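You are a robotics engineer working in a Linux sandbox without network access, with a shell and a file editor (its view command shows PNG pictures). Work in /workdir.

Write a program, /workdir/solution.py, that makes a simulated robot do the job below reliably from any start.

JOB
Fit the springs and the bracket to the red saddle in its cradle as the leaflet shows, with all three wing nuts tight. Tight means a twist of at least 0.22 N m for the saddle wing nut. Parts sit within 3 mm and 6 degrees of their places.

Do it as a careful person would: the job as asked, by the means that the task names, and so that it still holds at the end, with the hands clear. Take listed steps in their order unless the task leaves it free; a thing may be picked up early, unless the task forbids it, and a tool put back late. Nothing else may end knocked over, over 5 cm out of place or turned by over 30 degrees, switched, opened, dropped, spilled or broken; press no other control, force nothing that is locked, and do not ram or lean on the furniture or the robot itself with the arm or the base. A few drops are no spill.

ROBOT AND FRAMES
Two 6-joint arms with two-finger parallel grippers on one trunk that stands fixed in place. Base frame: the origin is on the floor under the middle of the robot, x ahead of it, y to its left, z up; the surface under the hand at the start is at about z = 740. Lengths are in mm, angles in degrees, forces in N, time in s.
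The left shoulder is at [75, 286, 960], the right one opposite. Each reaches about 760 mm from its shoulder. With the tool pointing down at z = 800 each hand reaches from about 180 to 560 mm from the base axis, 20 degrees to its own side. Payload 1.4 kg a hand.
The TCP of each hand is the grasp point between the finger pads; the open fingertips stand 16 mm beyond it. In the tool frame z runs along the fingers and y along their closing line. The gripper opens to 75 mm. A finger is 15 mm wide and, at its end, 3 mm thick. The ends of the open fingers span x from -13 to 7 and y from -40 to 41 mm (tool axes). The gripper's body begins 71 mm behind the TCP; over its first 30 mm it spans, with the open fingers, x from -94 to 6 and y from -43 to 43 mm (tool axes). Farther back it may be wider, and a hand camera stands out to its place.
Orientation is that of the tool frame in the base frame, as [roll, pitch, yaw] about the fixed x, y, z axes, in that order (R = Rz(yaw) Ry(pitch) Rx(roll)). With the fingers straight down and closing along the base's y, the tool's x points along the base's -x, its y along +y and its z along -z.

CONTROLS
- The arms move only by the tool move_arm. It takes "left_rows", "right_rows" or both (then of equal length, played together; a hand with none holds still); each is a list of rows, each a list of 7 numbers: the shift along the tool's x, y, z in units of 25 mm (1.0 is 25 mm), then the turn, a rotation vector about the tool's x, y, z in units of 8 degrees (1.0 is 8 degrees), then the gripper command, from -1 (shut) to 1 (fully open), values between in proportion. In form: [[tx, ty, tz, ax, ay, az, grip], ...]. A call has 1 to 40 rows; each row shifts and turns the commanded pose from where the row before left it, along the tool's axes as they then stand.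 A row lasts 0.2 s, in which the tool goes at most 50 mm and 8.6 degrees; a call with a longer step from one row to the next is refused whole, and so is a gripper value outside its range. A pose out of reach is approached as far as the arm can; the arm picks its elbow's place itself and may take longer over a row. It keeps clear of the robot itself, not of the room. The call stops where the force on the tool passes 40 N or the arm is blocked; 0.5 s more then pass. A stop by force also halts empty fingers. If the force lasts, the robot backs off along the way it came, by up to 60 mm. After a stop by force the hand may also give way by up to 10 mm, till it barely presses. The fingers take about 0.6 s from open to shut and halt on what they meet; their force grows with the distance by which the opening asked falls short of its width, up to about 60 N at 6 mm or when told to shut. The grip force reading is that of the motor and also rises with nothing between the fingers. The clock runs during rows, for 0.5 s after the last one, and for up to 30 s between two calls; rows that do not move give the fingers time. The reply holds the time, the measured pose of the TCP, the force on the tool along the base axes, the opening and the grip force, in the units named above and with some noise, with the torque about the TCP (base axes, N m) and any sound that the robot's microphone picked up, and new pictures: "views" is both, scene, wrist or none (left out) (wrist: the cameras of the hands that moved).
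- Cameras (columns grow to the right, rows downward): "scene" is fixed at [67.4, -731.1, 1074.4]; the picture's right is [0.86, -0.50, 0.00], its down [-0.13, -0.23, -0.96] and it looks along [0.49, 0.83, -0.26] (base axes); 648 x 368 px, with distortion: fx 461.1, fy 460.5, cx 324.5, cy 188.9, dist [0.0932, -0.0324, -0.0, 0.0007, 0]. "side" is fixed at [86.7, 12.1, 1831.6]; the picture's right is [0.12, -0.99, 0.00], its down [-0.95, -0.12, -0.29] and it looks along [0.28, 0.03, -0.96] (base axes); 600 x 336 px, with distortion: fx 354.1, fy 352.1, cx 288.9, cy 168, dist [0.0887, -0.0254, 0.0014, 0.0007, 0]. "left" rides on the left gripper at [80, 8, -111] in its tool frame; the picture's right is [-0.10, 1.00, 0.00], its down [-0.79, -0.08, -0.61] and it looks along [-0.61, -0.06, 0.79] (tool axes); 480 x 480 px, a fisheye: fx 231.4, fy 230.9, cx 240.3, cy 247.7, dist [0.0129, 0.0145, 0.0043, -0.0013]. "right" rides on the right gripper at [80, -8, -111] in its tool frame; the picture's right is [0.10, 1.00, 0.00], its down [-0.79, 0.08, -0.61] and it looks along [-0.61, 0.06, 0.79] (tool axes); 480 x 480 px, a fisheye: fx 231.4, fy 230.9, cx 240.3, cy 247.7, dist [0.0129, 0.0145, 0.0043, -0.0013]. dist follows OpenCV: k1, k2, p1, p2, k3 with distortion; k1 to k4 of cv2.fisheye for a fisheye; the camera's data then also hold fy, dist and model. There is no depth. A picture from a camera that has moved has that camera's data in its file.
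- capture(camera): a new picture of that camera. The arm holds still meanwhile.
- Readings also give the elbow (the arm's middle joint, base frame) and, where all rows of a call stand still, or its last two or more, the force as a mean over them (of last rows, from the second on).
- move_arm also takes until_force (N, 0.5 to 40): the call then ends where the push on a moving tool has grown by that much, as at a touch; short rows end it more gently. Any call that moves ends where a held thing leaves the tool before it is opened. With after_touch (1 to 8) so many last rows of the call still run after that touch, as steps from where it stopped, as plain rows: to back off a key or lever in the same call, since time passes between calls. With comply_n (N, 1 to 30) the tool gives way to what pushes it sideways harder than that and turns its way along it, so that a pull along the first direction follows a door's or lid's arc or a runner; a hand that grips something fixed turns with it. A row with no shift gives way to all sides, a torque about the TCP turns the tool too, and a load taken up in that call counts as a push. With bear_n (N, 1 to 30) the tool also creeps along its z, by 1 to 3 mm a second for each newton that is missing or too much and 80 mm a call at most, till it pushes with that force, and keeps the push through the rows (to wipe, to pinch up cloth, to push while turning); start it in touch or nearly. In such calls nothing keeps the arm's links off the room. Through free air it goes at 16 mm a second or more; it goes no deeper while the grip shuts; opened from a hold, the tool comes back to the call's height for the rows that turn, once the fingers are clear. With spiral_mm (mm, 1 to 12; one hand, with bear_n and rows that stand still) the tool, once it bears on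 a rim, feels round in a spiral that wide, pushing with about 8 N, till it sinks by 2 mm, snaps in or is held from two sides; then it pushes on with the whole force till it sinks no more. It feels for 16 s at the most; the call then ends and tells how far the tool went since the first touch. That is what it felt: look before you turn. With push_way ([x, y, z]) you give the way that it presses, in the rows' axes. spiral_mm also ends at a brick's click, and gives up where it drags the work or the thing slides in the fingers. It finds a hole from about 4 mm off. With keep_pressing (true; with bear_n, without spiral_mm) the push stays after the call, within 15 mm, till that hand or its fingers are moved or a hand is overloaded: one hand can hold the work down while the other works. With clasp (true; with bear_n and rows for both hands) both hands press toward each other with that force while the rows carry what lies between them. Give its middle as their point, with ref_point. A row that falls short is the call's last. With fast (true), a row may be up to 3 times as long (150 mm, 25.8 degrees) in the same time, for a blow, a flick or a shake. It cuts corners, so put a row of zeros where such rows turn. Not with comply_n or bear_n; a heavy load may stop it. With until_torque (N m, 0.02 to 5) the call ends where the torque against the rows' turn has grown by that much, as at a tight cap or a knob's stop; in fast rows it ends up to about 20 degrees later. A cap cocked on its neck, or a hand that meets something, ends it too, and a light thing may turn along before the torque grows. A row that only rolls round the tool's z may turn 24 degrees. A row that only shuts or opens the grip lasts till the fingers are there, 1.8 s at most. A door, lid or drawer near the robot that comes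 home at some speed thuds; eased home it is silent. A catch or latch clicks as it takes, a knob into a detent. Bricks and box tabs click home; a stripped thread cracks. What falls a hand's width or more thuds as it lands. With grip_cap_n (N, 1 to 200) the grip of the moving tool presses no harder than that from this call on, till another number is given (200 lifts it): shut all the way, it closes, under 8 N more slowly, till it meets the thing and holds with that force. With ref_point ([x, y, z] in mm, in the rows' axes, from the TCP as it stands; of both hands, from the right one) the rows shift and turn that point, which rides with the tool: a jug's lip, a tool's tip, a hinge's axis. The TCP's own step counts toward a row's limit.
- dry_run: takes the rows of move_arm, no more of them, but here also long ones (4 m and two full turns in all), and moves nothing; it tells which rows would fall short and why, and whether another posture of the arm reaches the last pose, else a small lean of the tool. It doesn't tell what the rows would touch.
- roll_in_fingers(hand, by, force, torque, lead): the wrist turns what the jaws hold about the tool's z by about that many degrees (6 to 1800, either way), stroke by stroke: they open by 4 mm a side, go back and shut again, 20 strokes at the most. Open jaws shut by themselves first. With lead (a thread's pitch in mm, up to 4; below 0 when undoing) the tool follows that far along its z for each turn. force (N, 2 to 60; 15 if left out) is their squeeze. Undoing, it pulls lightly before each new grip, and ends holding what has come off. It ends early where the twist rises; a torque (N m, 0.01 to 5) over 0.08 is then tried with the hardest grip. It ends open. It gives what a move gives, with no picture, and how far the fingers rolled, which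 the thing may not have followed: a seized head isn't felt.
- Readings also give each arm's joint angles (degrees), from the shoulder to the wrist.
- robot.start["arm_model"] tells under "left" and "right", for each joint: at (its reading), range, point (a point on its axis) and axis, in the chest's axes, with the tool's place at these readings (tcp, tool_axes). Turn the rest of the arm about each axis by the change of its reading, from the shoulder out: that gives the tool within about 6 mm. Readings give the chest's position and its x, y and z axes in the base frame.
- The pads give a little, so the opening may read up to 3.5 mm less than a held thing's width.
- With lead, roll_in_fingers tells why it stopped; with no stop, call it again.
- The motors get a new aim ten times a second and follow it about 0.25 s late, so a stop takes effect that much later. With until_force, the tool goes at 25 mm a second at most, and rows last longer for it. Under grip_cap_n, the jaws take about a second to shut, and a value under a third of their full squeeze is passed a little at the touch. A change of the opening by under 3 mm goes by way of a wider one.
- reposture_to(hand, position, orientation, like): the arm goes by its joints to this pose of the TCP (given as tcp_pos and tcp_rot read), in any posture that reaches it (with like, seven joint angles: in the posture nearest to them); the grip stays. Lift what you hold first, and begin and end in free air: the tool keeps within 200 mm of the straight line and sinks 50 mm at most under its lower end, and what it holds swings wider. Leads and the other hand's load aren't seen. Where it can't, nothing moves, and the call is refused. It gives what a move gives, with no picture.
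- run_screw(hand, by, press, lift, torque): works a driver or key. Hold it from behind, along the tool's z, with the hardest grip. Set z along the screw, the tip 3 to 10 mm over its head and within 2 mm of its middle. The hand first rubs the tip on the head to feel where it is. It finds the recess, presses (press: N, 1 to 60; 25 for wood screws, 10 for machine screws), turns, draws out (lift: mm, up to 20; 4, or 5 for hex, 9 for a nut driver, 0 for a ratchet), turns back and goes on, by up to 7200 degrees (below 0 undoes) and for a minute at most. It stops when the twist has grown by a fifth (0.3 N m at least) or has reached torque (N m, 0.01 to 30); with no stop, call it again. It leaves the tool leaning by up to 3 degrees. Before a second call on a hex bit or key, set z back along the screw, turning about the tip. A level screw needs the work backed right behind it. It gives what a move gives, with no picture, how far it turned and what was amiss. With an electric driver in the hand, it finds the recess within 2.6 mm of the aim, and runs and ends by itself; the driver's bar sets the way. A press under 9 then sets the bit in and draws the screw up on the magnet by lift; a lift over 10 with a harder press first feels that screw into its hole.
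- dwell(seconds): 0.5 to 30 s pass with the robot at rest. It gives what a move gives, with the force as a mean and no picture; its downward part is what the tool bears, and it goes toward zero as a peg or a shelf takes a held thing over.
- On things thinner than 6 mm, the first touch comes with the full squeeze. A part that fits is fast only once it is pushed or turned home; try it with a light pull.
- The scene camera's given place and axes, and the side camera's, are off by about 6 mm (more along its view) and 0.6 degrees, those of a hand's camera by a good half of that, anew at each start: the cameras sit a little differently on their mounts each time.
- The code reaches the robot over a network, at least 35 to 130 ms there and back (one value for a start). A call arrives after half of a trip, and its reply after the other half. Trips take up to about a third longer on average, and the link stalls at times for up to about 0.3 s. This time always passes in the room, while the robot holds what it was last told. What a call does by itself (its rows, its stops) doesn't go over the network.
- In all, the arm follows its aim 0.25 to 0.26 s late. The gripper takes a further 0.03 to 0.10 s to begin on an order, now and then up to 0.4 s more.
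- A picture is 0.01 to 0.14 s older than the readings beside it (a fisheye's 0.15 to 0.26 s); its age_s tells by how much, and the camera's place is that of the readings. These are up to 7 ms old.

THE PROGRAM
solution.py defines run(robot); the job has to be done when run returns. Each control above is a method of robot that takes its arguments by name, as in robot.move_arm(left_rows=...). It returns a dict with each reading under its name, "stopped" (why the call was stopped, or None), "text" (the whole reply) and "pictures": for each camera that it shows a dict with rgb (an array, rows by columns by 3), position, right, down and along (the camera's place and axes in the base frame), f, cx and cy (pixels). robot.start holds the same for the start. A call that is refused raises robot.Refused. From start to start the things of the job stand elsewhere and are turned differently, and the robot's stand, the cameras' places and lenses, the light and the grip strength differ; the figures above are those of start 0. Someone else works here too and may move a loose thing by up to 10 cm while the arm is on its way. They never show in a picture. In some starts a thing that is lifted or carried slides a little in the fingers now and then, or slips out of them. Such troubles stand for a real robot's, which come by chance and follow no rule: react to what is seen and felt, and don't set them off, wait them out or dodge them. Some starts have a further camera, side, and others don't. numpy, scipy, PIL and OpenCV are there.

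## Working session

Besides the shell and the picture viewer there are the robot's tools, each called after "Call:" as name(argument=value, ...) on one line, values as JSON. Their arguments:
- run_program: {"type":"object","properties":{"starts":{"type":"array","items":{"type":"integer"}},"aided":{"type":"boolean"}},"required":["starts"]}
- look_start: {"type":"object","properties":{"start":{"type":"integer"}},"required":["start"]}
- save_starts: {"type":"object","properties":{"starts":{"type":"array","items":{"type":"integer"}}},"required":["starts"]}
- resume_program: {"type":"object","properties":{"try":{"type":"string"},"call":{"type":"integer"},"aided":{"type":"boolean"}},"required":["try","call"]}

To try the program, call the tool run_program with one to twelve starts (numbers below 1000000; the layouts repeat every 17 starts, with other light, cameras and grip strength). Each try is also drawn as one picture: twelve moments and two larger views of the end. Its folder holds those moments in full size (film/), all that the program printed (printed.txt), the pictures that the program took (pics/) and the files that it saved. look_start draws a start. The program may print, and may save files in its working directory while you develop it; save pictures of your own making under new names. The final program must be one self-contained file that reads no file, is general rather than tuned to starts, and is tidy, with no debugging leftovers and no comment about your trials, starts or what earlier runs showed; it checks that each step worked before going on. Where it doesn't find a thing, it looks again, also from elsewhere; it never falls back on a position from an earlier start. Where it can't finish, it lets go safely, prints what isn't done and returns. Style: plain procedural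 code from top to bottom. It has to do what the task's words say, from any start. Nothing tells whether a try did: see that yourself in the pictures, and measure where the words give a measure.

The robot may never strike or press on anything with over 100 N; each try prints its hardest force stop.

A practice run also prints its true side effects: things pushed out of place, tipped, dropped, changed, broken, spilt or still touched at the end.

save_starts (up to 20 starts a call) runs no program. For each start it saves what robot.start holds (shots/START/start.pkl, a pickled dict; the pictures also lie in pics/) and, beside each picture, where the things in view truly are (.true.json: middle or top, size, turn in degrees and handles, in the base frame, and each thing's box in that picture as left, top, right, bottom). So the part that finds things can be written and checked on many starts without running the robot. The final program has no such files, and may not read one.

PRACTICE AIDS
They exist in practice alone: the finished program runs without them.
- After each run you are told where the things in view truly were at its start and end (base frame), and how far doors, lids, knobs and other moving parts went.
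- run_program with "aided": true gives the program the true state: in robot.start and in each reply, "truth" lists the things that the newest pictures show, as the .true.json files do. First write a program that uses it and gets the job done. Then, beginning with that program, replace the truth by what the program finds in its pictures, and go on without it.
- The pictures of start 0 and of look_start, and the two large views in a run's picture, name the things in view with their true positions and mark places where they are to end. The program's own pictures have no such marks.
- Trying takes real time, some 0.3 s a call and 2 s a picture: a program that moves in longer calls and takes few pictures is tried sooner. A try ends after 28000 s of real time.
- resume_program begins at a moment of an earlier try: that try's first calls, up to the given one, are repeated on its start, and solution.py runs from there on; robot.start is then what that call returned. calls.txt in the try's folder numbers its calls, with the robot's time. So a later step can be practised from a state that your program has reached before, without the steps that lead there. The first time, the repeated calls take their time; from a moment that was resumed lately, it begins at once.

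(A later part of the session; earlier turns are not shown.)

```bash
cd /workdir && cat src/50_motion.py src/60_plan.py
```

```text
# ---------------------------------------------------------------- moving an arm
# "aim" is the commanded posture. A moving joint trails it by FRICTION degrees; a joint that is
# held back pushes with STIFFNESS N m for each further degree.

FRICTION = np.array([0.3, 0.55, 0.38, 0.33, 0.33, 0.33])
STIFFNESS = np.radians([80.0, 80, 80, 10, 10, 10])
PARKED = {"left": np.array([35.0, -10, 95, 75, 0, 0]), "right": np.array([-35.0, -10, 95, 75, 0, 0])}
STRETCHED_ELBOW = 45.0


def take_readings(reply):
    for hand in HANDS:
        axes = Rotation.from_euler("xyz", reply[hand + "_tcp_rot"], degrees=True).as_matrix()
        arms[hand].update(q=inverse(hand, (np.array(reply[hand + "_tcp_pos"]), axes)),
                          angles=list(reply[hand + "_joint angles"]), width=reply[hand + "_gripper_width"],
                          force=np.array(reply[hand + "_wrist_force"]), torque=np.array(reply[hand + "_wrist_torque"]))


def joints(hand):
    arm = arms[hand]
    return arm["q"] - arm["error"][12:18] * arm["slack"]


def tool_pose(hand, q=None):
    return true_tool(hand, joints(hand) if q is None else q, 0, arms[hand]["error"])


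def rigid_postures(hand, poses):
    """The joint angles for a pose or a stack of them, if the joints didn't flex."""
    error = arms[hand]["error"]
    stand = true_stand(hand, error)
    return inverse(hand, (local(stand, poses[0]), stand[1].T @ poses[1])) - error[:6]


def posture(hand, pose):
    """The joint angles that truly put the tool at this pose."""
    flex, q = arms[hand]["error"][6:12], rigid_postures(hand, pose)
    return q - flex * gravity_torque(hand, q - flex * gravity_torque(hand, q))


def joint_room(hand, poses):
    """How many degrees the joints are from their limits, for a pose or a stack of them."""
    q = rigid_postures(hand, poses)
    return np.minimum(q - JOINT_LOW, JOINT_HIGH - q).min(-1)


def set_aim(robot, hand, q):
    """Command this posture outright: rows are relative, so the aim drifts a little with each move."""
    arm = arms[hand]
    position, axes = forward(hand, np.clip(q, JOINT_LOW, JOINT_HIGH))
    arm.update(aim=q, moves=0)
    with suppress(robot.Refused):
        take_readings(robot.reposture_to(hand=hand, position=position.tolist(), like=arm["angles"],
                                         orientation=Rotation.from_matrix(axes).as_euler("xyz", degrees=True).tolist()))
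        arm["aim"] = np.clip(q, JOINT_LOW, JOINT_HIGH)


def track_slack(arm, start, aims):
    """Follow each motor through its backlash, on its way from start to where it is read now."""
    motors = [start]
    for aim in aims:
        motors.append(np.clip(motors[-1], aim - FRICTION / 2, aim + FRICTION / 2))
    steps = np.diff(motors, axis=0)
    shares = np.abs(steps) + 1e-6
    for step in steps + (arm["q"] - motors[-1]) * shares / shares.sum(0):
        arm["slack"] = np.clip(arm["slack"] + step / np.maximum(arm["error"][12:18], 0.02), -1, 1)


def play(robot, hand, path, opening=None, **options):
    """Command the postures of the path, one row each, with more rows where a step is too long."""
    arm = arms[hand]
    arm["opening"] = arm["opening"] if opening is None else opening
    grip = float(np.clip(2 * arm["opening"] / FULL_OPENING - 1, -1, 1))
    rows, aims, pose, todo = [], [arm["aim"]], forward(hand, arm["aim"]), list(path)
    while todo:
        following = forward(hand, todo[0])
        shift, turn = local(pose, following[0]), rotvec(pose[1].T @ following[1])
        pieces = int(max(np.linalg.norm(shift) / 49, np.linalg.norm(turn) / 8.5)) + 1
        if pieces > 1:
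            todo[:1] = np.linspace(aims[-1], todo[0], pieces + 1)[1:]
            continue
        rows.append([float(v) for v in (*shift / 25, *turn / 8, grip)])
        aims.append(todo.pop(0))
        pose = following
    for first in range(0, len(rows), 40):
        start = arm["q"]
        reply = robot.move_arm(**{hand + "_rows": rows[first:first + 40]}, **options)
        take_readings(reply)
        if reply["stopped"] or "out of reach" in reply["text"]:
            set_aim(robot, hand, arm["q"])
            return False
        track_slack(arm, start, aims[first + 1:first + 41])
        arm.update(aim=aims[min(first + 40, len(rows))], moves=arm["moves"] + 1)
    return True


def set_fingers(robot, hand, opening, **options):
    play(robot, hand, [arms[hand]["aim"]] * 2, opening, **options)
    return arms[hand]["width"]


def jacobian(hand, q, point=np.zeros(3)):
    """How far a point of the tool goes for one radian of each joint."""
    tool, points, axes = chain(hand, q)
    return np.cross(axes, apply(tool, point) - points)


def working_point(hand):
    """The point, in the tool's frame, at which the hand pushes: the held part's hole, or the fingertips."""
    held = arms[hand]["held"]
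    return apply(held["hold"], hole_of(held["kind"])) if held else TIP * UP


def leaning(hand, q, force):
    """How far the joints' aims have to lead for the hand to bear its load and push with this force."""
    torque, held = jacobian(hand, q, working_point(hand)) @ force, arms[hand]["held"]
    if held:
        torque += WEIGHTS.get(held["kind"], 0) * jacobian(hand, q, held["hold"][0])[:, 2]
    return arms[hand]["trim"] + torque / 1000 / STIFFNESS


def follow(robot, hand, poses, push=np.zeros(3), opening=None, **options):
    """Take the tool through the poses, one row each, with each joint's aim leading by its friction.
    push is the force for the tool to exert, throughout or at each pose."""
    trailing, path = joints(hand), []
    for pose, force in zip(poses, np.broadcast_to(push, (len(poses), 3))):
        q = posture(hand, pose)
        trailing = np.clip(trailing, q - 0.3, q + 0.3)
        path.append(q + FRICTION * np.tanh((q - trailing) / 0.12) + leaning(hand, q, force))
    return play(robot, hand, np.clip(path, JOINT_LOW - 2, JOINT_HIGH + 2), opening, **options)


def straight(start, goal, speed):
    """Poses along a straight line, slowing down toward its end."""
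    shift, turn = goal[0] - start[0], rotvec(goal[1] @ start[1].T)
    count = int(max(np.linalg.norm(shift), 2 * np.linalg.norm(turn)) / (0.13 * speed)) + 2
    return [(start[0] + t * shift, rot(t * turn) @ start[1]) for t in np.sin(np.linspace(0, np.pi / 2, count + 1)[1:])]


def glide(robot, hand, goal, speed=50.0, **options):
    return follow(robot, hand, straight(tool_pose(hand), goal, speed), **options)


def settle(robot, hand, goal, within=1.0):
    """Glide to a pose in free air, and trim the joints' aims by what they fall short."""
    arm, point = arms[hand], working_point(hand)
    for _ in range(4):
        glide(robot, hand, goal, 40)
        arm["trim"] = np.clip(arm["trim"] + 0.5 * (posture(hand, goal) - joints(hand)), -1, 1)
        if np.linalg.norm((apply(goal, point) - apply(tool_pose(hand), point))[:2]) < within:
            break


def relax(robot, hand, push=np.zeros(3), opening=None):
    """Stay in place, and push with no more than this force."""
    return play(robot, hand, [arms[hand]["q"] + leaning(hand, arms[hand]["q"], push)] * 2, opening)


def take_picture(robot, hand):
    arm = arms[hand]
    if arm["q"][2] < STRETCHED_ELBOW:
        take_readings(robot.dwell(seconds=1))
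    shot = robot.capture(camera=hand)["pictures"][hand]
    return make_picture(hand, shot, arm["q"], arm["slack"], arm["width"])


@cache
def tool_points(width):
    """Points on the ends of the fingers, and points on the rest of the hand and its camera."""
    heights, front, back, thick = np.array(FINGER_SECTIONS[::-1]).T

    def fingers(levels, spacing):
        return [(x, side * (width / 2 + y), z) for z in levels for side in (-1, 1)
                for rear in [np.interp(z, heights, back)] for y in (0, np.interp(z, heights, thick))
                for x in np.linspace(rear, np.interp(z, heights, front), int((6 - rear) / spacing) + 2)]

    body = [(x, y, z) for x in np.linspace(-94, 8, 6) for y in np.linspace(-50, 50, 6) for z in (-68, -100)]
    camera = [(80 + 19 * np.sin(a), y, -111 + 19 * np.cos(a)) for a in np.arange(-1.2, 3, 0.6) for y in (-18, 0, 18)]
    bar = [(x, y, -125) for x in (20, 40, 60) for y in (-15, 15)]
    return np.array(fingers((TIP, 12, 7, 1, -6, -14), 5)), np.array(fingers((-28, -44, -60), 18) + body + camera + bar)


def clearance(poses, width, load=None):
    """For a stack of tool poses: the least height of the fingers' ends and the load over the things
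    on the bench, and that of the rest of the hand."""
    ends, rest = tool_points(width)
    gaps = []
    for points, heights in ((ends if load is None else np.vstack([ends, load]), "near"), (rest, "wide")):
        places = poses[0][:, None] + points @ np.swapaxes(poses[1], 1, 2)
        gaps.append((places[..., 2] - height_at(places, bench[heights])).min(1))
    return gaps


def stack(poses):
    return np.array([pose[0] for pose in poses]), np.array([pose[1] for pose in poses])


def raised(hand, q, by):
    """The posture with the hand lifted from the shoulder by about so much."""
    points = chain(hand, q)[1]
    lift = np.degrees(by / np.linalg.norm(points[3] - points[1]))
    return np.clip(q + lift * np.array([0, -1, 0, 0.8, 0, 0]), JOINT_LOW, JOINT_HIGH)


def route(hand, goal, width):
    """The corners of the lowest path to the posture that stays well clear of the things on the bench."""
    start, held = arms[hand]["aim"], arms[hand]["held"]
    ends, rest = tool_points(width)
    points = np.vstack([ends[::3], rest] + ([apply(held["hold"], skin(held["kind"], 8))] if held else []))

    def gaps(a, b):
        path = np.linspace(a, b, int(np.abs(b - a).max() / 1.5) + 2)
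        places = np.array([apply(tool_pose(hand, q), points) for q in path])
        return (places[..., 2] - height_at(places, bench["wide"])).min(1)

    lifts = (0, 25, 50, 80, 120, 170)
    ways_out = [[raised(hand, q, by) for by in lifts] for q in (start, goal)]
    dips = [[min(gap.min() - min(gap[0] - 2, 12), 0) for gap in map(partial(gaps, ways[0]), ways)] for ways in ways_out]
    best = None
    for first, second in sorted(np.ndindex(len(lifts), len(lifts)), key=sum):
        corners = [start, ways_out[0][first], ways_out[1][second], goal]
        margin = min(12 + np.abs(goal - start).max(), 32)
        spare = min(gaps(*corners[1:3]).min() - margin, 0) + dips[0][first] + dips[1][second]
        if best is None or spare > best[0] + 1:
            best = spare, corners
        if spare >= 0:
            break
    return best[1]


def paced(hand, corners):
    """Rows that speed up and slow down smoothly from each corner to the next."""
    path = []
    for a, b in zip(corners, corners[1:]):
        length = max(np.abs(b - a).max() / 5.5, np.linalg.norm(forward(hand, b)[0] - forward(hand, a)[0]) / 35)
        length *= np.interp(min(a[2], b[2]), [JOINT_LOW[2], STRETCHED_ELBOW], [2.5, 1])
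        if length > 0.01:
            steps = np.minimum(np.hanning(int(length) + 4)[1:-1], 0.6)
            path += list(a + np.outer(np.cumsum(steps) / steps.sum(), b - a))
    return path + [corners[-1]] * 2


def travel(robot, hand, goal, opening=None):
    """Go to a posture through free air, after the other arm has made room."""
    other = HANDS[hand == "left"]
    if np.abs(arms[other]["aim"] - PARKED[other]).max() > 3:
        play(robot, other, paced(other, route(other, PARKED[other], arms[other]["width"])))
    if arms[hand]["moves"] > 12:
        set_aim(robot, hand, arms[hand]["aim"])
    corners = route(hand, goal, max(arms[hand]["width"], opening or 0))
    return play(robot, hand, paced(hand, corners), opening)


# ---------------------------------------------------------------- planning grips and placings
# A hold is a part's pose in the frame of the tool.

# The band of each part that the fingers take, as (radius, z from, z to).
BANDS = {"pad": (16, 0, 7), "spring": (14, 18, 40), "spacer": (13, 21, 43), "cup": (15.5, 7, 10),
         "bracket": (11.2, 14, 38), "washer": (11, 0, 2), "nut": (8.5, 1, 11)}
# The height of each part's underside when it is fitted, and the tilt from which it falls back upright.
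SEATS = {"pad": 758, "spring": 765, "spacer": 765, "cup": 798, "bracket": 808, "washer": 812, "nut": 814}
STEADY = {"pad": 40, "spring": 12, "spacer": 12, "cup": 20, "bracket": 4, "washer": 50, "nut": 26}
TIPPING = {"pad": 22, "cup": 22, "washer": 22, "bracket": 15}
TILTS = np.arange(-55, 76, 2.5)
HOVER = 30.0
NOSE = 2
NUT_START, NUT_OPENING, PITCH = 70, 62, 1.25
RAKE = 55

failed_grips = []


def stud_top(stud):
    return apply(bench["saddle"], [*STUDS[stud], STUD_TOP])


def reach_to(hand, places):
    return np.linalg.norm((places - BASE[hand])[..., :2], axis=-1)


def heading_to(hand, place):
    return np.degrees(np.arctan2(*(place - BASE[hand])[1::-1]))


def nearest_hand(place):
    return min(HANDS, key=lambda hand: reach_to(hand, place))


def pinches(kind, closing):
    """The ways to pinch a part along about this line of its own frame: the line that the part
    offers, half its width there, and points midway between the places that the fingers meet."""
    radius, low, high = BANDS[kind]
    across, height = unit(closing * [1, 1, 0]), height_of(kind)
    band, wing = (np.outer(np.linspace(*span, 5), UP) for span in ((low, high), (13, 22)))
    found = [(across, radius, band)] if kind != "nut" or abs(across[0]) < 0.2 else []
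    if kind in ("spring", "spacer"):
        found.append((UP, height / 2, (radius - 2) * circle(8) + height / 2 * UP))
    if kind == "nut":
        found += [(np.eye(3)[0], WING[:, 0].max(), wing)]
        found += [(np.eye(3)[1], WING_THICKNESS / 2, wing[-1:] + [x, 0, 0]) for x in (-16, 16)]
    return [(line * np.sign(line @ closing), half, points) for line, half, points in found if abs(line @ closing) > 0.91]


def depth_in_fingers(poses, points):
    """For a stack of tool poses: how far inside the finger's face the best of the points lies."""
    x, _, z = np.moveaxis((points - poses[0][:, None]) @ poses[1], 2, 0)
    _, front, back, _ = FINGER_SECTIONS[0]
    return np.minimum(np.minimum(TIP - z, front - x), 0.77 * (x - back) + 0.64 * (TIP - z)).max(1)


def ease(hand, poses, rise):
    """A score of how easily the arm takes these poses and rises from them; below 0 it cannot."""
    room = np.minimum(joint_room(hand, poses), joint_room(hand, shifted(poses, rise * UP)))
    return np.minimum(room - 1, 0.5 + 0.1 * np.minimum(room, 32))


def comfort(hand, poses, opening, rise, overlap):
    """A score of each of a stack of tool poses: -inf if the arm can't take it, if the hand meets
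    something, or if the fingertips go deeper into something than by the overlap."""
    score = ease(hand, poses, rise)
    near = score > 0
    ends, rest = clearance((poses[0][near], poses[1][near]), opening)
    score[near] += np.where((ends > -overlap) & (rest > 3), 0.1 * np.minimum(rest, 20) + 0.1 * np.minimum(ends, 0), -np.inf)
    return np.where(near, score, -np.inf)


def fingers_at(place, yaw, tilts):
    """A stack of tool poses with the fingers closing level and their lowest point at the place."""
    axes = rot(yaw * UP) @ np.array([pointing(0, tilt) for tilt in tilts])
    tips = np.c_[5.6 * np.clip(tilts / 40, -1.15, 1), 0 * tilts, 0 * tilts + TIP]
    return place - (axes @ tips[..., None])[..., 0], axes


def times_failed(poses):
    """For a stack of tool poses: how often a grip much like it has failed."""
    return sum((np.linalg.norm(poses[0] - position, axis=1) < 12) & ((poses[1] * axes).sum((1, 2)) > 2.85)
               for position, axes in failed_grips)


def grips(part, hand):
    """The ways to take the part, best first, and of those that give the same hold only the best."""
    kind, pose, found = part["kind"], part["pose"], {}
    for yaw in np.arange(0, 360, 5.0) + yaw_of(pose):
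        ahead, closing, _ = rot(yaw * UP).T
        for line, half, points in pinches(kind, closing @ pose[1]):
            line, points = pose[1] @ line, apply(pose, points)
            centre, skew = points.mean(0), angle(line, closing)
            opening = round(2 * half + 14 + 0.4 * skew)
            aligned = turned(pose, rotvec(swing(line, closing)), centre)
            shallow = points[:, 2].max() - centre[2] - 5
            for way, offset in enumerate((-9 * UP, shallow * UP, 3 * ahead - 9 * UP, -3 * ahead - 9 * UP)):
                poses = fingers_at(centre + offset, yaw, TILTS)
                if joint_room(hand, poses).max() < 0:
                    continue
                ends, rest = clearance(poses, opening)
                lift = np.maximum(np.where(ends < 2, -ends, 0), 4 - rest)
                poses = shifted(poses, np.outer(lift, UP))
                depth = np.minimum(*(depth_in_fingers(poses, points + side * half * line) for side in (-1, 1)))
                easy = ease(hand, poses, HOVER + 5)
                score = (np.minimum(depth, 5.5) + easy + 0.1 * np.minimum(rest + lift, 20)
                         - 0.04 * np.abs(TILTS - 5) - 0.2 * skew - 0.5 * (way > 0) - 2 * times_failed(poses))
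                for i in np.flatnonzero((depth > 1.2) & (easy > 0)):
                    tool = poses[0][i], poses[1][i]
                    hold = compose(invert(tool), aligned)
                    key = (*np.round(hold[0] / 3), *np.round(hold[1][:, 0 if kind == "bracket" else 2] * 30), half, i)
                    if key not in found or score[i] > found[key]["score"]:
                        found[key] = {"hand": hand, "tool": tool, "hold": hold, "opening": opening, "width": 2 * half,
                                      "touch": ends[i] + lift[i] < 0.1, "score": score[i]}
    return sorted(found.values(), key=lambda grip: -grip["score"])


def threading(kind, hold):
    """How a held part is tipped to catch a stud: its hole, its low side and the angle, in its own frame."""
    toward_wrist = local(hold, -TOOL) + 8 * hold[1][0]
    low = unit(np.cross(UP, hold[1][1]))
    low = unit(hole_of(kind)) if kind == "bracket" else low * np.sign(low @ toward_wrist)
    return hole_of(kind), low, TIPPING.get(kind, 0)


def tipped(pose, hole, low, by):
    return turned(pose, by * pose[1] @ np.cross(UP, low), apply(pose, hole))


def fitting(hand, kind, hold, opening, stud):
    """The score of the best way to fit a part that is held so, and the part's pose on the stud's top."""
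    if kind == "bracket":
        tops = stack([compose(bench["saddle"], (np.r_[POST, STUD_TOP], np.eye(3)))])
    else:
        tops = stack([(stud_top(stud), rot(yaw * UP)) for yaw in range(0, 360, 10)])
    top = np.zeros(3), np.eye(3)
    moves = [top, tipped(top, *threading(kind, hold)), shifted(top, (max(SEATS[kind], 765) - STUD_TOP) * UP)]
    if kind == "nut":
        moves = [(top[0], rot(-share * NUT_START * UP)) for share in (0, 0.5, 1)]
    score = np.inf
    for move in moves:
        tool = compose(move, invert(hold))
        score = np.minimum(score, comfort(hand, (tops[0] + tops[1] @ tool[0], tops[1] @ tool[1]), opening, 22, 7))
        if score.max() < 0:
            break
    best = score.argmax()
    return score[best] - 0.08 * angle(hold[1][:, 2], [-0.1, 0, -1]), (tops[0][best], tops[1][best])


def free_spots(kind, hands):
    """(score, place) of some level, open places on the bench that are handy for one of these hands."""
    grid = apply(bench["frame"], level_grid([TABLE_FRONT - 10, -500], [TABLE_BACK, 440], 0, 4.0))
    inland = local(bench["frame"], grid)[..., 0] > TABLE_FRONT + 55
    grid[..., 2] = height_at(grid, bench["near"])
    size, room = 125 if kind == "bracket" else 22, np.full(grid.shape[:2], -np.inf)
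    for level in (TABLE_TOP, BOARD_TOP):
        flat, clear = (4 * cv2.distanceTransform(np.uint8(np.abs(grid[..., 2] - level) < step), cv2.DIST_L2, 5)
                       for step in (1, 13))
        room = np.where(inland & (flat > size), 0.1 * np.minimum(flat - size, 14) + 0.05 * np.minimum(clear, 70), room)
    spots = []
    for hand in hands:
        score = room - np.maximum(np.abs(reach_to(hand, grid) - 400) - 70, 0) / 25
        for _ in range(4):
            best = np.unravel_index(score.argmax(), score.shape)
            if np.isfinite(score[best]):
                spots.append((room[best] - max(abs(reach_to(hands[0], grid[best]) - 400) - 70, 0) / 25, grid[best]))
                score[np.linalg.norm(grid - grid[best], axis=2) < 45] = -np.inf
    return spots


def releases(kind, hold, opening):
    """(score, tilt of the tool, height of the part's middle) of the best ways to set a held part down."""
    ups = np.array([pointing(0, tilt)[2] for tilt in TILTS])
    centre = apply(hold, height_of(kind) / 2 * UP)
    body, ends, rest = (((centre - points) @ ups.T).max(0) for points in (apply(hold, skin(kind, 5)), *tool_points(opening)))
    height = np.max([body, ends - 1, rest + 4], axis=0)
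    tilt = angle(ups, hold[1][:, 2])
    tilt = np.minimum(tilt, 180 - tilt) if kind in TWO_WAY else tilt
    score = -np.where(tilt < STEADY[kind], 5 * tilt / STEADY[kind], 12 + 0.1 * tilt + 0.5 * body) - 0.7 * (height - body)
    score[height - body > 9] = -np.inf
    return [(score[i], TILTS[i], height[i]) for i in np.argsort(-score)[:2] if np.isfinite(score[i])]


def setting_down(hand, kind, hold, opening, release, spots):
    """The score of the best of the spots for this release, and the tool's pose there."""
    score, tilt, height = release
    axes = np.tile([pointing(yaw, tilt) for yaw in range(0, 360, 15)], (len(spots), 1, 1))
    merit, places = (np.repeat(values, 24, axis=0) for values in zip(*spots))
    poses = places + height * UP - axes @ apply(hold, height_of(kind) / 2 * UP), axes
    merit = merit + comfort(hand, poses, opening, HOVER + 15, 2)
    if kind == "bracket":
        merit -= angle(axes @ hold[1][:, 0], bench["saddle"][1][:, 0]) / 20
    return score + merit.max(), (poses[0][merit.argmax()], axes[merit.argmax()])


def staging(kind, ways, stud):
    """Of these grips, the best for standing the part up within easy reach: (score, grip, tool's pose)."""
    spots = {hand: free_spots(kind, (nearest_hand(stud_top(stud)), hand)) for hand in {grip["hand"] for grip in ways}}
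    pairs = [(grip, release) for grip in ways if spots[grip["hand"]]
             for release in releases(kind, grip["hold"], grip["opening"])]
    best = -np.inf, None, None
    for grip, release in sorted(pairs, key=lambda pair: -pair[0]["score"] - pair[1][0])[:150]:
        if grip["score"] + release[0] + 9.7 > best[0]:
            score, pose = setting_down(grip["hand"], kind, grip["hold"], grip["opening"], release, spots[grip["hand"]])
            best = max(best, (score + grip["score"], grip, pose), key=lambda plan: plan[0])
    return best


def stands_level(part):
    feet = apply(part["pose"], min(BANDS[part["kind"]][0], 13) * circle(12))
    return tilt_of(part) < 1 and np.abs(height_at(feet) - feet[:, 2]).max() < 2


def plan_for(part, stud, detour):
    """(score, grip, whether the part can go straight on the stud); no grip if the fingers can't take it.
    detour is the cost of setting the part down on the way."""
    kind = part["kind"]
    map_obstacles(part["pose"][0])
    ways = sorted((grip for hand in HANDS for grip in grips(part, hand)), key=lambda grip: -grip["score"])
    score, grip, _ = staging(kind, ways, stud)
    best = score - detour, grip, False
    map_obstacles(stud_top(stud))
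    for grip in ways if stands_level(part) else ():
        if grip["score"] + 5.7 > best[0] and grip["width"] == 2 * BANDS[kind][0]:
            score = grip["score"] + fitting(grip["hand"], kind, grip["hold"], grip["opening"], stud)[0]
            best = max(best, (score, grip, True), key=lambda plan: plan[0])
    map_obstacles()
    return best


def raking(part):
    """(hand, tool's pose, direction) for dragging a part with the shut fingertips over its top, or None."""
    map_obstacles(part["pose"][0])
    hand, centre, body = nearest_hand(middle(part)), middle(part), apply(part["pose"], skin(part["kind"], 3))
    choices = np.array(list(product(range(-60, 61, 10), range(10, 76, 5), range(-105, 106, 15), range(0, 22, 3))))
    heading, beyond = rot(heading_to(hand, centre) * UP), choices[:, 3:]
    axes = heading @ np.array([pointing(*choice[:3]) for choice in choices])
    ahead = unit(axes[:, :, 2] * [1, 1, 0])
    tips = centre * [1, 1, 0] + beyond * ahead
    behind = ((tips[:, None] - body) * ahead[:, None]).sum(2)
    slope = -axes[:, 2:, 2] / np.linalg.norm(axes[:, :2, 2], axis=1, keepdims=True)
    tips[:, 2] = np.where(behind > -2, body[:, 2] - slope * np.maximum(behind, 0), body[:, 2].min()).max(1) + 3
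    poses = tips - TIP * axes[:, :, 2], axes
    score = np.min([comfort(hand, shifted(poses, -drag * ahead - 3 * UP), 0, HOVER, 6) for drag in (0, RAKE / 2, RAKE)], 0)
    best = (score + 0.4 * np.minimum(beyond[:, 0], 15) - 0.02 * np.abs(choices[:, 0]) - times_failed(poses)).argmax()
    map_obstacles()
    return (hand, (poses[0][best], axes[best]), -ahead[best]) if np.isfinite(score[best]) else None


def over_nut(place, yaw, tilt):
    """The tool's pose with the fingers round a nut whose underside is at the place."""
    positions, axes = fingers_at(place + 3 * UP, yaw, np.array([tilt]))
    return positions[0], axes[0]


def wrenching(stud):
    """(hand, tilt, least yaw, greatest yaw) with which the nut on this stud is turned in the longest strokes."""
    place, best = stud_top(stud), (-np.inf,)
    map_obstacles(place)
    for hand, tilt in product(HANDS, range(10, 56, 5)):
        yaws = heading_to(hand, place) + np.arange(-180, 181, 5)
        poses = stack([over_nut(np.r_[place[:2], SEATS["nut"]], yaw, tilt) for yaw in yaws])
        score = comfort(hand, poses, NUT_OPENING, HOVER + 8, 3)
        for stroke in (90, 180):
            worst = np.lib.stride_tricks.sliding_window_view(score, stroke // 5 + 1).min(1)
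            least = yaws[worst.argmax()]
            best = max(best, (worst.max() + stroke / 60 - 0.03 * abs(tilt - 15), hand, tilt, least, least + stroke))
    map_obstacles()
    return best[1:] if np.isfinite(best[0]) else None
```

```bash
cd /workdir && cat src/80_handle.py src/85_fit.py src/90_job.py
```

```text
# ---------------------------------------------------------------- taking a part and setting it down

def seek(kind, poses, pictures, spread, axes=np.eye(3)):
    """The best fit of a part to the pictures from these first guesses, the likeliest first: (pose, support)."""
    best = None
    for pose in poses:
        fit = fit_pose(partial(part_outline, kind), pose, pictures, spread, [6, 4, 2, 1.5], axes=axes)
        best = fit if best is None or fit[1] > best[1] + 0.06 else best
        if best[1] > 0.55:
            break
    return best


def see_loose(part, picture):
    """Touch up a loose part's place. Returns whether the picture shows it there, or a close look just has."""
    spin = 2 if part["kind"] in ("nut", "bracket") else 1e-3
    give = 0.3 if part["kind"] == "spring" else 1.0
    pose, support = seek(part["kind"], [part["pose"]], [picture], [give, give, 1e-3, 1e-3, 1e-3, spin])
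    log('  loose', part['kind'], pose[0] - part['pose'][0], 'sup', support, true_miss(part['kind'], pose))
    seen = support > 0.28 and np.linalg.norm(pose[0] - part["pose"][0]) < 4.5
    if seen:
        part["pose"] = pose
    return seen or part["checked"]


def held_pose(hand):
    return compose(tool_pose(hand), arms[hand]["held"]["hold"])


def holding(hand, pose):
    """The tool's pose when the held part is at this one."""
    return compose(pose, invert(arms[hand]["held"]["hold"]))


def still_held(hand):
    return abs(arms[hand]["width"] + 1 - arms[hand]["held"]["width"]) < 5.5


def see_held(hand, picture):
    """Measure how the part sits in the fingers, where it may have slid. Returns whether it shows there."""
    held = arms[hand]["held"]
    closing, pose = picture["tool"][1][:, 1], compose(picture["tool"], held["taken"])
    axes = np.c_[unit(np.cross(closing, UP)), closing, UP]
    guesses = [pose] + [shifted(pose, 5 * axes @ way[[0, 2, 1]]) for way in circle(6)]
    guesses += [turned(pose, by * closing, picture["tool"][0]) for by in (-8, 8, -16, 16)]
    pose, support = seek(held["kind"], guesses, [picture], [2, 1, 0.5, 1, 2, 2], axes)
    hold = compose(invert(picture["tool"]), pose)
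    log('  held', held['kind'], 'w', arms[hand]['width'], 'sup', support, hold[0] - held['taken'][0], rotvec(hold[1] @ held['taken'][1].T), true_miss(held['kind'], pose))
    if support > 0.25:
        held["hold"] = hold
    return support > 0.25 and still_held(hand)


def headroom(kind, pose, tool):
    """How far the tool has to rise for the fingers to be well clear of a part."""
    return max(apply(pose, skin(kind, 5))[:, 2].max() - apply(tool, TIP * UP)[2] + 18, HOVER + 5)


def let_go(robot, hand, opening, rise):
    """Open the fingers where they stand and lift them off."""
    relax(robot, hand)
    arms[hand]["held"] = None
    relax(robot, hand, opening=opening)
    glide(robot, hand, shifted(tool_pose(hand), rise * UP))


def reach_down(robot, hand, tool, touch):
    """Lower the open fingers to this pose, if need be till they touch the bench, and shut them."""
    settle(robot, hand, shifted(tool, 15 * UP), 3)
    settle(robot, hand, shifted(tool, 8 * UP), 1.5)
    glide(robot, hand, shifted(tool, -3 * touch * UP), 20)
    if touch:
        follow(robot, hand, [shifted(tool, -3 * UP)], -2 * UP)
    log('  down', tool_pose(hand)[0] - tool[0], arms[hand]['force'], 'trim', arms[hand]['trim'])
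    relax(robot, hand, -1.5 * touch * UP)
    set_fingers(robot, hand, 0)


def take(robot, part, grip):
    """Pick a part up. If that fails, the hand ends empty and the part is looked for again."""
    hand, from_part = grip["hand"], compose(invert(part["pose"]), grip["tool"])
    rise = headroom(part["kind"], part["pose"], grip["tool"])
    if (travel(robot, hand, posture(hand, shifted(grip["tool"], rise * UP)), grip["opening"])
            and see_loose(part, take_picture(robot, hand))):
        tool = compose(part["pose"], from_part)
        tool = tool if joint_room(hand, tool) > 0 else grip["tool"]
        reach_down(robot, hand, tool, grip["touch"])
        log('  shut', arms[hand]['width'], grip['width'], tool_pose(hand)[0] - tool[0], arms[hand]['force'])
        position, axes = compose(invert(tool_pose(hand)), compose(tool, grip["hold"]))
        hold = np.array([position[0], grip["hold"][0][1], position[2]]), axes
        held = arms[hand]["held"] = dict(grip, kind=part["kind"], hold=hold, taken=hold, tool=tool, level=stands_level(part))
        if still_held(hand):
            glide(robot, hand, shifted(tool, HOVER * UP))
            log('  lifted', tool_pose(hand)[0] - tool[0], arms[hand]['force'])
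            if see_held(hand, take_picture(robot, hand)):
                held["taken"] = held["hold"]
                forget(part)
                map_obstacles()
                return True
            if arms[hand]["width"] > 1:
                glide(robot, hand, tool, 20)
        failed_grips.append(tool)
        let_go(robot, hand, max(grip["opening"], arms[hand]["width"] + 6), rise)
    look_again(robot, part)
    return False


def lose(robot, hand):
    """The part has left the fingers: look for it under the hand."""
    log('LOST')
    place = held_pose(hand)[0]
    let_go(robot, hand, arms[hand]["held"]["opening"], max(STUD_TOP + 15 - place[2], 5))
    look_closely(robot, place)


def carry(robot, hand, tool):
    """Take the held part through free air. Returns whether it is still in the fingers."""
    for _ in range(2):
        if travel(robot, hand, posture(hand, tool)) or not still_held(hand):
            break
    return still_held(hand)


def set_down(robot, hand, stud):
    """Stand the held part on the bench within easy reach, or else put it back where it was."""
    held = arms[hand]["held"]
    kind = held["kind"]
    if not still_held(hand):
        return lose(robot, hand)
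    tool = staging(kind, [held], stud)[2] or held["tool"]
    log('SET DOWN', kind, tool[0], posture(hand, tool))
    if not carry(robot, hand, shifted(tool, HOVER * UP)):
        return lose(robot, hand)
    glide(robot, hand, shifted(tool, 7 * UP))
    glide(robot, hand, shifted(tool, -3 * UP), 20)
    part = {"kind": kind, "pose": held_pose(hand), "support": 1.0, "checked": False, "rough": 0}
    log('  set', part['pose'][0], tilt_of(part), arms[hand]['force'])
    let_go(robot, hand, held["opening"], headroom(kind, part["pose"], tool))
    if angle(part["pose"][1][:, 2], UP) < 8 and held["level"]:
        parts.append(dict(part, pose=toppled(kind, part["pose"], height_at(part["pose"][0]))))
        return map_obstacles()
    return look_closely(robot, middle(part))


def rake(robot, part, hand, tool, way):
    """Drag a part toward the arm with the shut fingertips."""
    log('RAKE', part['kind'], middle(part), posture(hand, tool), apply(tool, TIP * UP) - middle(part))
    failed_grips.append(tool)
    if travel(robot, hand, posture(hand, shifted(tool, HOVER * UP)), 0):
        settle(robot, hand, shifted(tool, 12 * UP), 2)
        glide(robot, hand, shifted(tool, -3 * UP), 15)
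        log('  landed', tool_pose(hand)[0] - tool[0], arms[hand]['force'])
        follow(robot, hand, straight(shifted(tool, -3 * UP), shifted(tool, RAKE * way - 3 * UP), 25), -UP)
        log('  raked', tool_pose(hand)[0] - tool[0], arms[hand]['force'])
        let_go(robot, hand, 0, HOVER + 10)
    forget(part)
    look_closely(robot, middle(part) + 0.6 * RAKE * way)


# ---------------------------------------------------------------- fitting a part to the saddle

def hidden_by(picture, part):
    """The picture without what this part covers."""
    return dict(picture, open=picture["open"] & ~cv2.dilate(silhouette(picture, part), np.ones((3, 3))))


def see_saddle(pictures, studs, rim, spread):
    """The saddle's pose, from the ends of these studs and, if so told, its rim; it can shift a little in its cradle."""
    def outline(eye):
        washers = [(points + [*STUDS[stud], SEATS["washer"]], *rest) for stud in studs if bench["stacks"][stud] == SEATS["nut"]
                   for points, *rest in part_outline("washer", eye - [*STUDS[stud], SEATS["washer"]])]
        return saddle_outline(eye)[:rim] + studs_outline(eye, studs) + washers

    across = swing(UP, stud_top(studs[0]) - pictures[0]["camera"][0])
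    best = 0.22, bench["rest"]
    for offset in [np.zeros(3), *([] if rim else 3 * circle(6))]:
        pose, support = fit_pose(outline, shifted(bench["rest"], across @ offset), pictures, spread,
                                 [6, 4, 2, 1.5] if rim else [3, 2, 1.5], bench["rest"])
        best = max(best, (support - 0.025 * np.linalg.norm(pose[0] - bench["rest"][0]), pose), key=lambda fit: fit[0])
    log('  saddle', best[1][0] - bench['rest'][0], rotvec(best[1][1])[2], 'sup', best[0])
    return best[1]


def see_stud(hand, picture, stud):
    """Find the stud anew, as this hand sees it from here past the part that it holds."""
    held = arms[hand]["held"]
    picture = hidden_by(picture, {"kind": held["kind"], "pose": compose(picture["tool"], held["hold"])})
    if held["kind"] == "bracket":
        bench["saddle"] = see_saddle([picture], range(3), True, [1, 1, 0.5, 1e-3, 1e-3, 0.5])
    else:
        bench["saddle"] = see_saddle([picture], [stud], False, [1, 1, 0.6, 1e-3, 1e-3, 1e-3])


def on_stud(hand, stud, axes, rise, slide=0.0, tip=0.0):
    """The tool's pose with the held part's hole so high over the stud's top, slid toward its low
    side, and tipped by this share of its angle."""
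    held = arms[hand]["held"]
    hole, low, by = held["threading"]
    level = stud_top(stud) + axes @ (slide * low - hole) + rise * UP, axes
    return holding(hand, tipped(level, hole, low, tip * by))


def hole_offset(hand, stud):
    return apply(tool_pose(hand), working_point(hand)) - stud_top(stud)


def catch_stud(robot, hand, stud, at, depth, tip=0.0):
    """Land the tipped part on the stud and wiggle it along till the stud meets the low side of its
    hole; then level it and let it sink. Returns whether it went down over the stud."""
    settle(robot, hand, at(11, 3.5, 1), 3)
    settle(robot, hand, at(6, 3.5, 1), 1.2)
    glide(robot, hand, at(-4, 3.5, 1), 15)
    landed, back = max(hole_offset(hand, stud)[2], -3), at(0)[0] - at(0, 1)[0]
    log('  landed', hole_offset(hand, stud) @ np.c_[-back, np.cross(back, UP), UP], arms[hand]['force'], 'trim', arms[hand]['trim'])
    sliding, levelling = np.linspace(0, 1, 13), np.linspace(0, 1, 8)[1:]
    poses = [at(landed - 2, 3.5 * (1 - t), 1) for t in sliding] + [at(landed - 2 - 5 * t, 0, 1 - t * (1 - tip)) for t in levelling]
    pushes = [4 * t * back + 1.5 * np.sin(6 * np.pi * t) * np.cross(UP, back) for t in sliding]
    follow(robot, hand, poses, np.array(pushes + [(4 - 2.5 * t ** 8) * back for t in levelling]) - 1.3 * UP)
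    log('  level', hole_offset(hand, stud) @ np.c_[-back, np.cross(back, UP), UP], arms[hand]['force'])
    if np.linalg.norm(hole_offset(hand, stud)[:2]) > 10:
        return False
    glide(robot, hand, shifted(at(-depth, 0, tip), hole_offset(hand, stud) * [0.5, 0.5, 0]), 15, push=-UP)
    log('  sunk', hole_offset(hand, stud), arms[hand]['force'])
    return hole_offset(hand, stud)[2] < -5.5


def lower_to_seat(robot, hand, stud, home):
    """Take the part down its stud, and rub it to and fro so that it finds its seat."""
    seat = (SEATS[arms[hand]["held"]["kind"]] - STUD_TOP) * UP
    glide(robot, hand, home, 35)
    for force in (1.2, 2.2):
        log('  lowered', hole_offset(hand, stud) - seat, arms[hand]['force'], arms[hand]['width'])
        if hole_offset(hand, stud)[2] < seat[2] + 1.5:
            break
        rubs = np.repeat(np.vstack([force * circle(4)[[0, 2, 1, 3]], np.zeros(3)]), 3, axis=0)
        follow(robot, hand, [home] * len(rubs), rubs - UP)
        log('  rubbed', hole_offset(hand, stud) - seat, arms[hand]['force'], arms[hand]['width'])
    return hole_offset(hand, stud)[2] < 0.4 * seat[2]


def fit_tube(robot, hand, stud, at):
    seat = SEATS["spring"] - STUD_TOP
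    settle(robot, hand, at(5), 2)
    settle(robot, hand, at(seat + 20), 3)
    settle(robot, hand, at(seat + 12), 1.2)
    return lower_to_seat(robot, hand, stud, at(seat - 1))


def fit_ring(robot, hand, stud, at):
    if not catch_stud(robot, hand, stud, at, 13):
        return False
    seat = SEATS[arms[hand]["held"]["kind"]] - STUD_TOP
    return lower_to_seat(robot, hand, stud, shifted(at(seat - 1), hole_offset(hand, stud) * [0.5, 0.5, 0]))


def fit_bracket(robot, hand, stud, at):
    """Catch the nose stud, then swing the bracket about it till the rear holes drop over theirs."""
    seat = SEATS["bracket"] - STUD_TOP
    if not catch_stud(robot, hand, stud, at, -seat, 0.42):
        return False
    offset, back = hole_offset(hand, stud) * [0.5, 0.5, 0], at(0)[0] - at(0, 1)[0]

    def swung(tip, by):
        return turned(shifted(at(seat, 0, tip), offset), by * UP, stud_top(stud))

    for pull, tip in ((1.5, 0.23), (0, 0.17)):
        swings = [swung(tip, 4 * min(1, 0.4 + t / 2) * np.sin(2 * np.pi * t)) for t in np.linspace(0, 2, 33)]
        follow(robot, hand, [swung(0.32, 0)] + swings, pull * back - UP)
        glide(robot, hand, swung(-0.05, 0), 15, push=-UP)
        holes = apply(held_pose(hand), np.c_[STUDS - POST, np.zeros(3)])
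        log('  rear', (holes - [stud_top(i) for i in range(3)]).ravel(), arms[hand]['force'], arms[hand]['torque'])
        if holes[:, 2].max() < stud_top(stud)[2] - 7.5:
            return True
    return False


def fit_nut(robot, hand, stud, at):
    """Press the nut on the stud and give it a part of a turn. It has taken if a light pull doesn't lift it."""
    settle(robot, hand, at(10), 3)
    settle(robot, hand, at(5), 0.8)
    glide(robot, hand, at(-6), 15)
    landed, axis = tool_pose(hand), held_pose(hand)[0]
    log('  landed', hole_offset(hand, stud), arms[hand]['force'])
    follow(robot, hand, [turned(shifted(landed, -UP), -by * UP, axis) for by in np.linspace(0, NUT_START, 12)], -2.5 * UP)
    pressed = tool_pose(hand)
    log('  turned', hole_offset(hand, stud), arms[hand]['force'], arms[hand]['torque'])
    glide(robot, hand, shifted(pressed, 8 * UP), 15)
    lifted = tool_pose(hand)[0][2] - pressed[0][2]
    log('  pulled', lifted, arms[hand]['force'])
    if lifted > 4.5:
        return False
    glide(robot, hand, pressed, 15)
    return True


def see_fitted(robot, hand, kind, stud, axes):
    """Check from two sides that a part sits on its stud as it should, and note it as fitted."""
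    place = np.r_[POST if kind == "bracket" else STUDS[stud], STUD_TOP if kind == "nut" else SEATS[kind]]
    part, stacks = {"kind": kind, "pose": (apply(bench["rest"], place), axes), "stud": stud}, list(bench["stacks"])
    parts.append(part)
    for under in range(3) if kind == "bracket" else [stud]:
        bench["stacks"][under] = place[2] + (PLATE_THICKNESS if kind == "bracket" else height_of(kind))
    map_obstacles(wary=True)
    pictures = look_round(robot, hand, np.maximum(middle(part), [-np.inf, -np.inf, 790]), 2)
    fitted = len(pictures) > 0
    if fitted:
        bench["saddle"] = bench["rest"] = see_saddle(pictures, range(3), True, [2, 2, 1e-3, 1e-3, 1e-3, 1])
        seat = apply(bench["rest"], place), axes
        guesses = [seat, shifted(seat, 6 * UP)] + [shifted(seat, 5 * (way + UP)) for way in circle(5)]
        pose, support = seek(kind, guesses, pictures, [3, 3, 3, 3, 3, 5 if kind in ("nut", "bracket") else 1e-3])
        off, tilt = pose[0] - seat[0], angle(pose[1][:, 2], UP)
        fitted = support > 0.22 and np.linalg.norm(off[:2]) < 3.3 and off[2] < 3.6 and tilt < (2 if kind == "bracket" else 6)
        part["pose"] = seat[0], rot(yaw_of(pose) * UP)
        log('FITTED' if fitted else 'NOT FITTED', kind, stud, off, 'tilt', tilt, 'sup', support, true_miss(kind, pose))
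    if not fitted:
        forget(part)
        bench["stacks"] = stacks
    map_obstacles()
    return fitted


def take_back(robot, hand, held, tool, rise):
    """Grip a part again where the fingers let it go. Returns whether it was there."""
    map_obstacles(wary=True)
    if travel(robot, hand, posture(hand, shifted(tool, rise * UP)), held["opening"]):
        reach_down(robot, hand, tool, False)
        arms[hand]["held"] = held
        if still_held(hand):
            return True
        let_go(robot, hand, held["opening"], rise)
    return False


def put_on(robot, hand, stud):
    """Fit the held part on its stud. If that fails, the part ends on the bench and the hand empty."""
    held = arms[hand]["held"]
    kind = held["kind"]
    fit = {"spring": fit_tube, "spacer": fit_tube, "bracket": fit_bracket, "nut": fit_nut}.get(kind, fit_ring)
    map_obstacles(stud_top(stud))
    score, (_, axes) = fitting(hand, kind, held["hold"], held["opening"], stud)
    map_obstacles()
    held["threading"] = threading(kind, held["hold"])
    log('PUT ON', kind, stud, score, posture(hand, on_stud(hand, stud, axes, 0)))
    ready = np.isfinite(score) and carry(robot, hand, on_stud(hand, stud, axes, 28))
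    for aside in np.vstack([np.zeros((2, 3)), 2.5 * circle(4)]) if ready else ():
        tool = on_stud(hand, stud, axes, 17, 0, 1)
        sight = stud_top(stud) - apply(tool, MOUNT[hand][0])
        clear = BANDS[kind][0] + 9 + 15 * np.linalg.norm(sight[:2]) / min(sight[2], -1)
        glide(robot, hand, shifted(tool, max(clear, 0) * unit(sight * [1, 1, 0])), 60)
        picture = take_picture(robot, hand)
        if not see_held(hand, picture):
            break
        see_stud(hand, picture, stud)
        axes = bench["saddle"][1] if kind == "bracket" else axes
        if fit(robot, hand, stud, lambda *place: shifted(on_stud(hand, stud, axes, *place), aside)) or not still_held(hand):
            tool, pose = tool_pose(hand), held_pose(hand)
            rise = max(headroom(kind, pose, tool), STUD_TOP + 18 - apply(tool, TIP * UP)[2])
            let_go(robot, hand, held["opening"], rise)
            if see_fitted(robot, hand, kind, stud, rot(yaw_of(pose) * UP)):
                return True
            if kind == "nut" or not take_back(robot, hand, held, tool, rise):
                look_closely(robot, stud_top(stud))
                return False
        log('  RETRY')
        relax(robot, hand)
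        glide(robot, hand, shifted(tool_pose(hand), (18 - hole_offset(hand, stud)[2]) * UP), 30)
    bench["saddle"] = bench["rest"]
    set_down(robot, hand, stud)
    return False


# ---------------------------------------------------------------- tightening a wing nut

TIGHT = 0.45


def tighten(robot, nut):
    """Run the nut down stroke by stroke, and pull it tight. Returns whether it took the twist."""
    stud, plan = nut["stud"], wrenching(nut["stud"])
    log('TIGHTEN', stud, plan)
    if plan is None:
        return False
    hand, tilt, least, greatest = plan
    arm, wings, run_down, yaw = arms[hand], yaw_of(nut["pose"]), NUT_START, greatest

    def place():
        return stud_top(stud) - min(run_down * PITCH / 360, STUD_TOP - SEATS["nut"]) * UP

    def sweep(start, end, step):
        return [over_nut(place(), y, tilt) for y in np.linspace(start, end, int(abs(end - start) / step) + 2)[1:]]

    def hand_yaw():
        return least + (yaw_of((None, tool_pose(hand)[1] @ pointing(least, tilt).T)) + 90) % 360 - 90

    crank = [over_nut(place() + 17 * rot((wings + 90 - by) * UP)[:, 0] + (11 - by * PITCH / 360) * UP, (least + greatest) / 2, tilt)
             for by in range(0, 5 * 360 + 1, 20)]
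    travel(robot, hand, posture(hand, shifted(crank[0], HOVER * UP)), 0)
    settle(robot, hand, crank[0], 2)
    for first in range(0, len(crank) - 1, 30):
        follow(robot, hand, crank[first:first + 31])
        log('  crank', tool_pose(hand)[0] - crank[first + 30][0], arm['force'])
    glide(robot, hand, shifted(crank[-1], HOVER * UP))
    wings, run_down = wings + 60, run_down + 5 * 360 - 60
    travel(robot, hand, posture(hand, shifted(over_nut(place(), yaw, tilt), (HOVER + 5) * UP)), NUT_OPENING)
    for stroke in range(60):
        if True:
            picture = take_picture(robot, hand)
            pose, support = seek("nut", [(place(), rot((wings + by) * UP)) for by in (0, 20, -20, 45, -45, 70, -70, 90)], [picture],
                                 [1.5, 1.5, 0.5, 1e-3, 1e-3, 8])
            log('  nut', pose[0] - place(), (yaw_of(pose) - wings + 90) % 180 - 90, 'sup', support, true_miss('nut', pose))
            if support > 0.25:
                wings, bench["saddle"] = yaw_of(pose), shifted(bench["saddle"], (pose[0] - place()) * [1, 1, 0])
        start = greatest + 20 - (greatest + 20 - wings) % 90
        askew, start = max(start - greatest, 0), min(start, greatest)
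        if stroke == 0:
            follow(robot, hand, [shifted(pose, HOVER * UP) for pose in sweep(yaw, start, 8.2)])
            glide(robot, hand, over_nut(place(), start, tilt))
        else:
            follow(robot, hand, sweep(yaw, start, 8.2))
        width = set_fingers(robot, hand, 0, grip_cap_n=30)
        yaw = start = hand_yaw()
        off = tool_pose(hand)[0] - over_nut(place(), yaw, tilt)[0]
        for _ in range(4):
            near_seat = run_down + yaw - least > 5.5 * 360
            free = follow(robot, hand, sweep(yaw, least, 2.5 if near_seat else 8.2), -UP, until_torque=0.25)
            run_down, yaw = run_down + yaw - hand_yaw(), hand_yaw()
            log('  stroke', stroke, 'w', width, 'by', start - yaw, 'short', yaw - least, 'turns', run_down / 360, off, arm['force'], arm['torque'][2])
            if free and arm["torque"][2] < 0.25:
                break
            if pull_tight(robot, hand, place()):
                let_go(robot, hand, NUT_OPENING, HOVER)
                set_fingers(robot, hand, NUT_OPENING, grip_cap_n=200)
                nut["pose"] = place(), rot((wings + hand_yaw() - start) * UP)
                return True
            yaw = hand_yaw()
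            if yaw < least + 3:
                break
        wings += yaw - start
        set_fingers(robot, hand, NUT_OPENING)
        if run_down > 10 * 360:
            break
    let_go(robot, hand, NUT_OPENING, HOVER)
    set_fingers(robot, hand, NUT_OPENING, grip_cap_n=200)
    return False


def pull_tight(robot, hand, axis):
    """Twist the gripped nut on in small steps, till the wrist bears the twist of a tight nut."""
    start = tool_pose(hand)
    for by in np.arange(1.5, 9, 1.0):
        follow(robot, hand, [turned(start, -by * UP, axis)] * 3)
        log('    twist', by, rotvec(tool_pose(hand)[1] @ start[1].T)[2], arms[hand]['torque'], arms[hand]['width'])
        if arms[hand]["torque"][2] > TIGHT:
            return True
    return False


# ---------------------------------------------------------------- the job
# The leaflet's steps, as (part, stud).
STEPS = ([("pad", stud) for stud in range(3)] + [("spring", 0), ("spring", 1), ("spacer", NOSE)]
         + [("cup", 0), ("cup", 1), ("bracket", NOSE)] + list(product(("washer", "nut"), range(3))))


def make_room(robot, part, stud):
    """Bring a part that the fingers can't take nearer, or else clear away what stands round it."""
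    plan = raking(part)
    if plan:
        return rake(robot, part, *plan)
    others = [other for other in parts if other is not part and "stud" not in other]
    for other in sorted(others, key=lambda other: np.linalg.norm(middle(other) - middle(part)) - 4 * middle(other)[2])[:3]:
        grip = plan_for(other, stud, -50)[1]
        if grip:
            log('CLEAR', other['kind'], middle(other))
            return take(robot, other, grip) and set_down(robot, grip["hand"], stud)
    return look_again(robot, part)


def fit_part(robot, kind, stud):
    """Get a part of this kind onto the stud. Returns whether it is there."""
    detour, searches = 8.5, [0, 40, -40]
    for attempt in range(1, 15):
        for part in [part for part in parts if "stud" not in part and doubtful(part)]:
            if (part["kind"] == kind or {kind, part["kind"]} == {"spring", "spacer"}) and any(p is part for p in parts):
                look_again(robot, part)
        if not loose_parts(kind) or attempt % 6 == 0:
            if not searches:
                break
            log('SEARCH', kind)
            note_parts(close_views(robot, searches.pop(0)))
            continue
        score, grip, direct, part = max(((*plan_for(part, stud, detour), part) for part in loose_parts(kind)),
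                                    key=lambda plan: plan[0])
        log('PLAN', kind, stud, middle(part), 'tilt', tilt_of(part), *([grip['hand'], 'grip', grip['score'], 'lean', np.degrees(np.arcsin(-grip['tool'][1][2, 0])), 'w', grip['width'], direct, score] if grip else []))
        if grip is None:
            make_room(robot, part, stud)
        elif take(robot, part, grip):
            if direct and put_on(robot, grip["hand"], stud):
                return True
            if not direct:
                set_down(robot, grip["hand"], stud)
                detour += 6
    return False


def prepare(robot):
    take_readings(robot.start)
    for hand in HANDS:
        set_aim(robot, hand, arms[hand]["q"])
    pictures = survey(robot)
    if pictures:
        dump(kind='cal', error={h: arms[h]['error'] for h in HANDS}, frame=bench['frame'], saddle=bench['saddle'])
        note_parts(pictures)
    return bool(pictures)


def main(robot):
    todo = list(STEPS)
    if prepare(robot):
        checkpoint(todo)
        while todo and fit_part(robot, *todo[0]) and (todo[0][0] != "nut" or tighten(robot, parts[-1])):
            todo.pop(0)
            checkpoint(todo)
        for hand in HANDS:
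            travel(robot, hand, PARKED[hand], FULL_OPENING)
    if todo:
        print("Not done:", ", ".join(f"{kind} on stud {stud + 1}" for kind, stud in todo))
    log('LEFT', len(todo))
```

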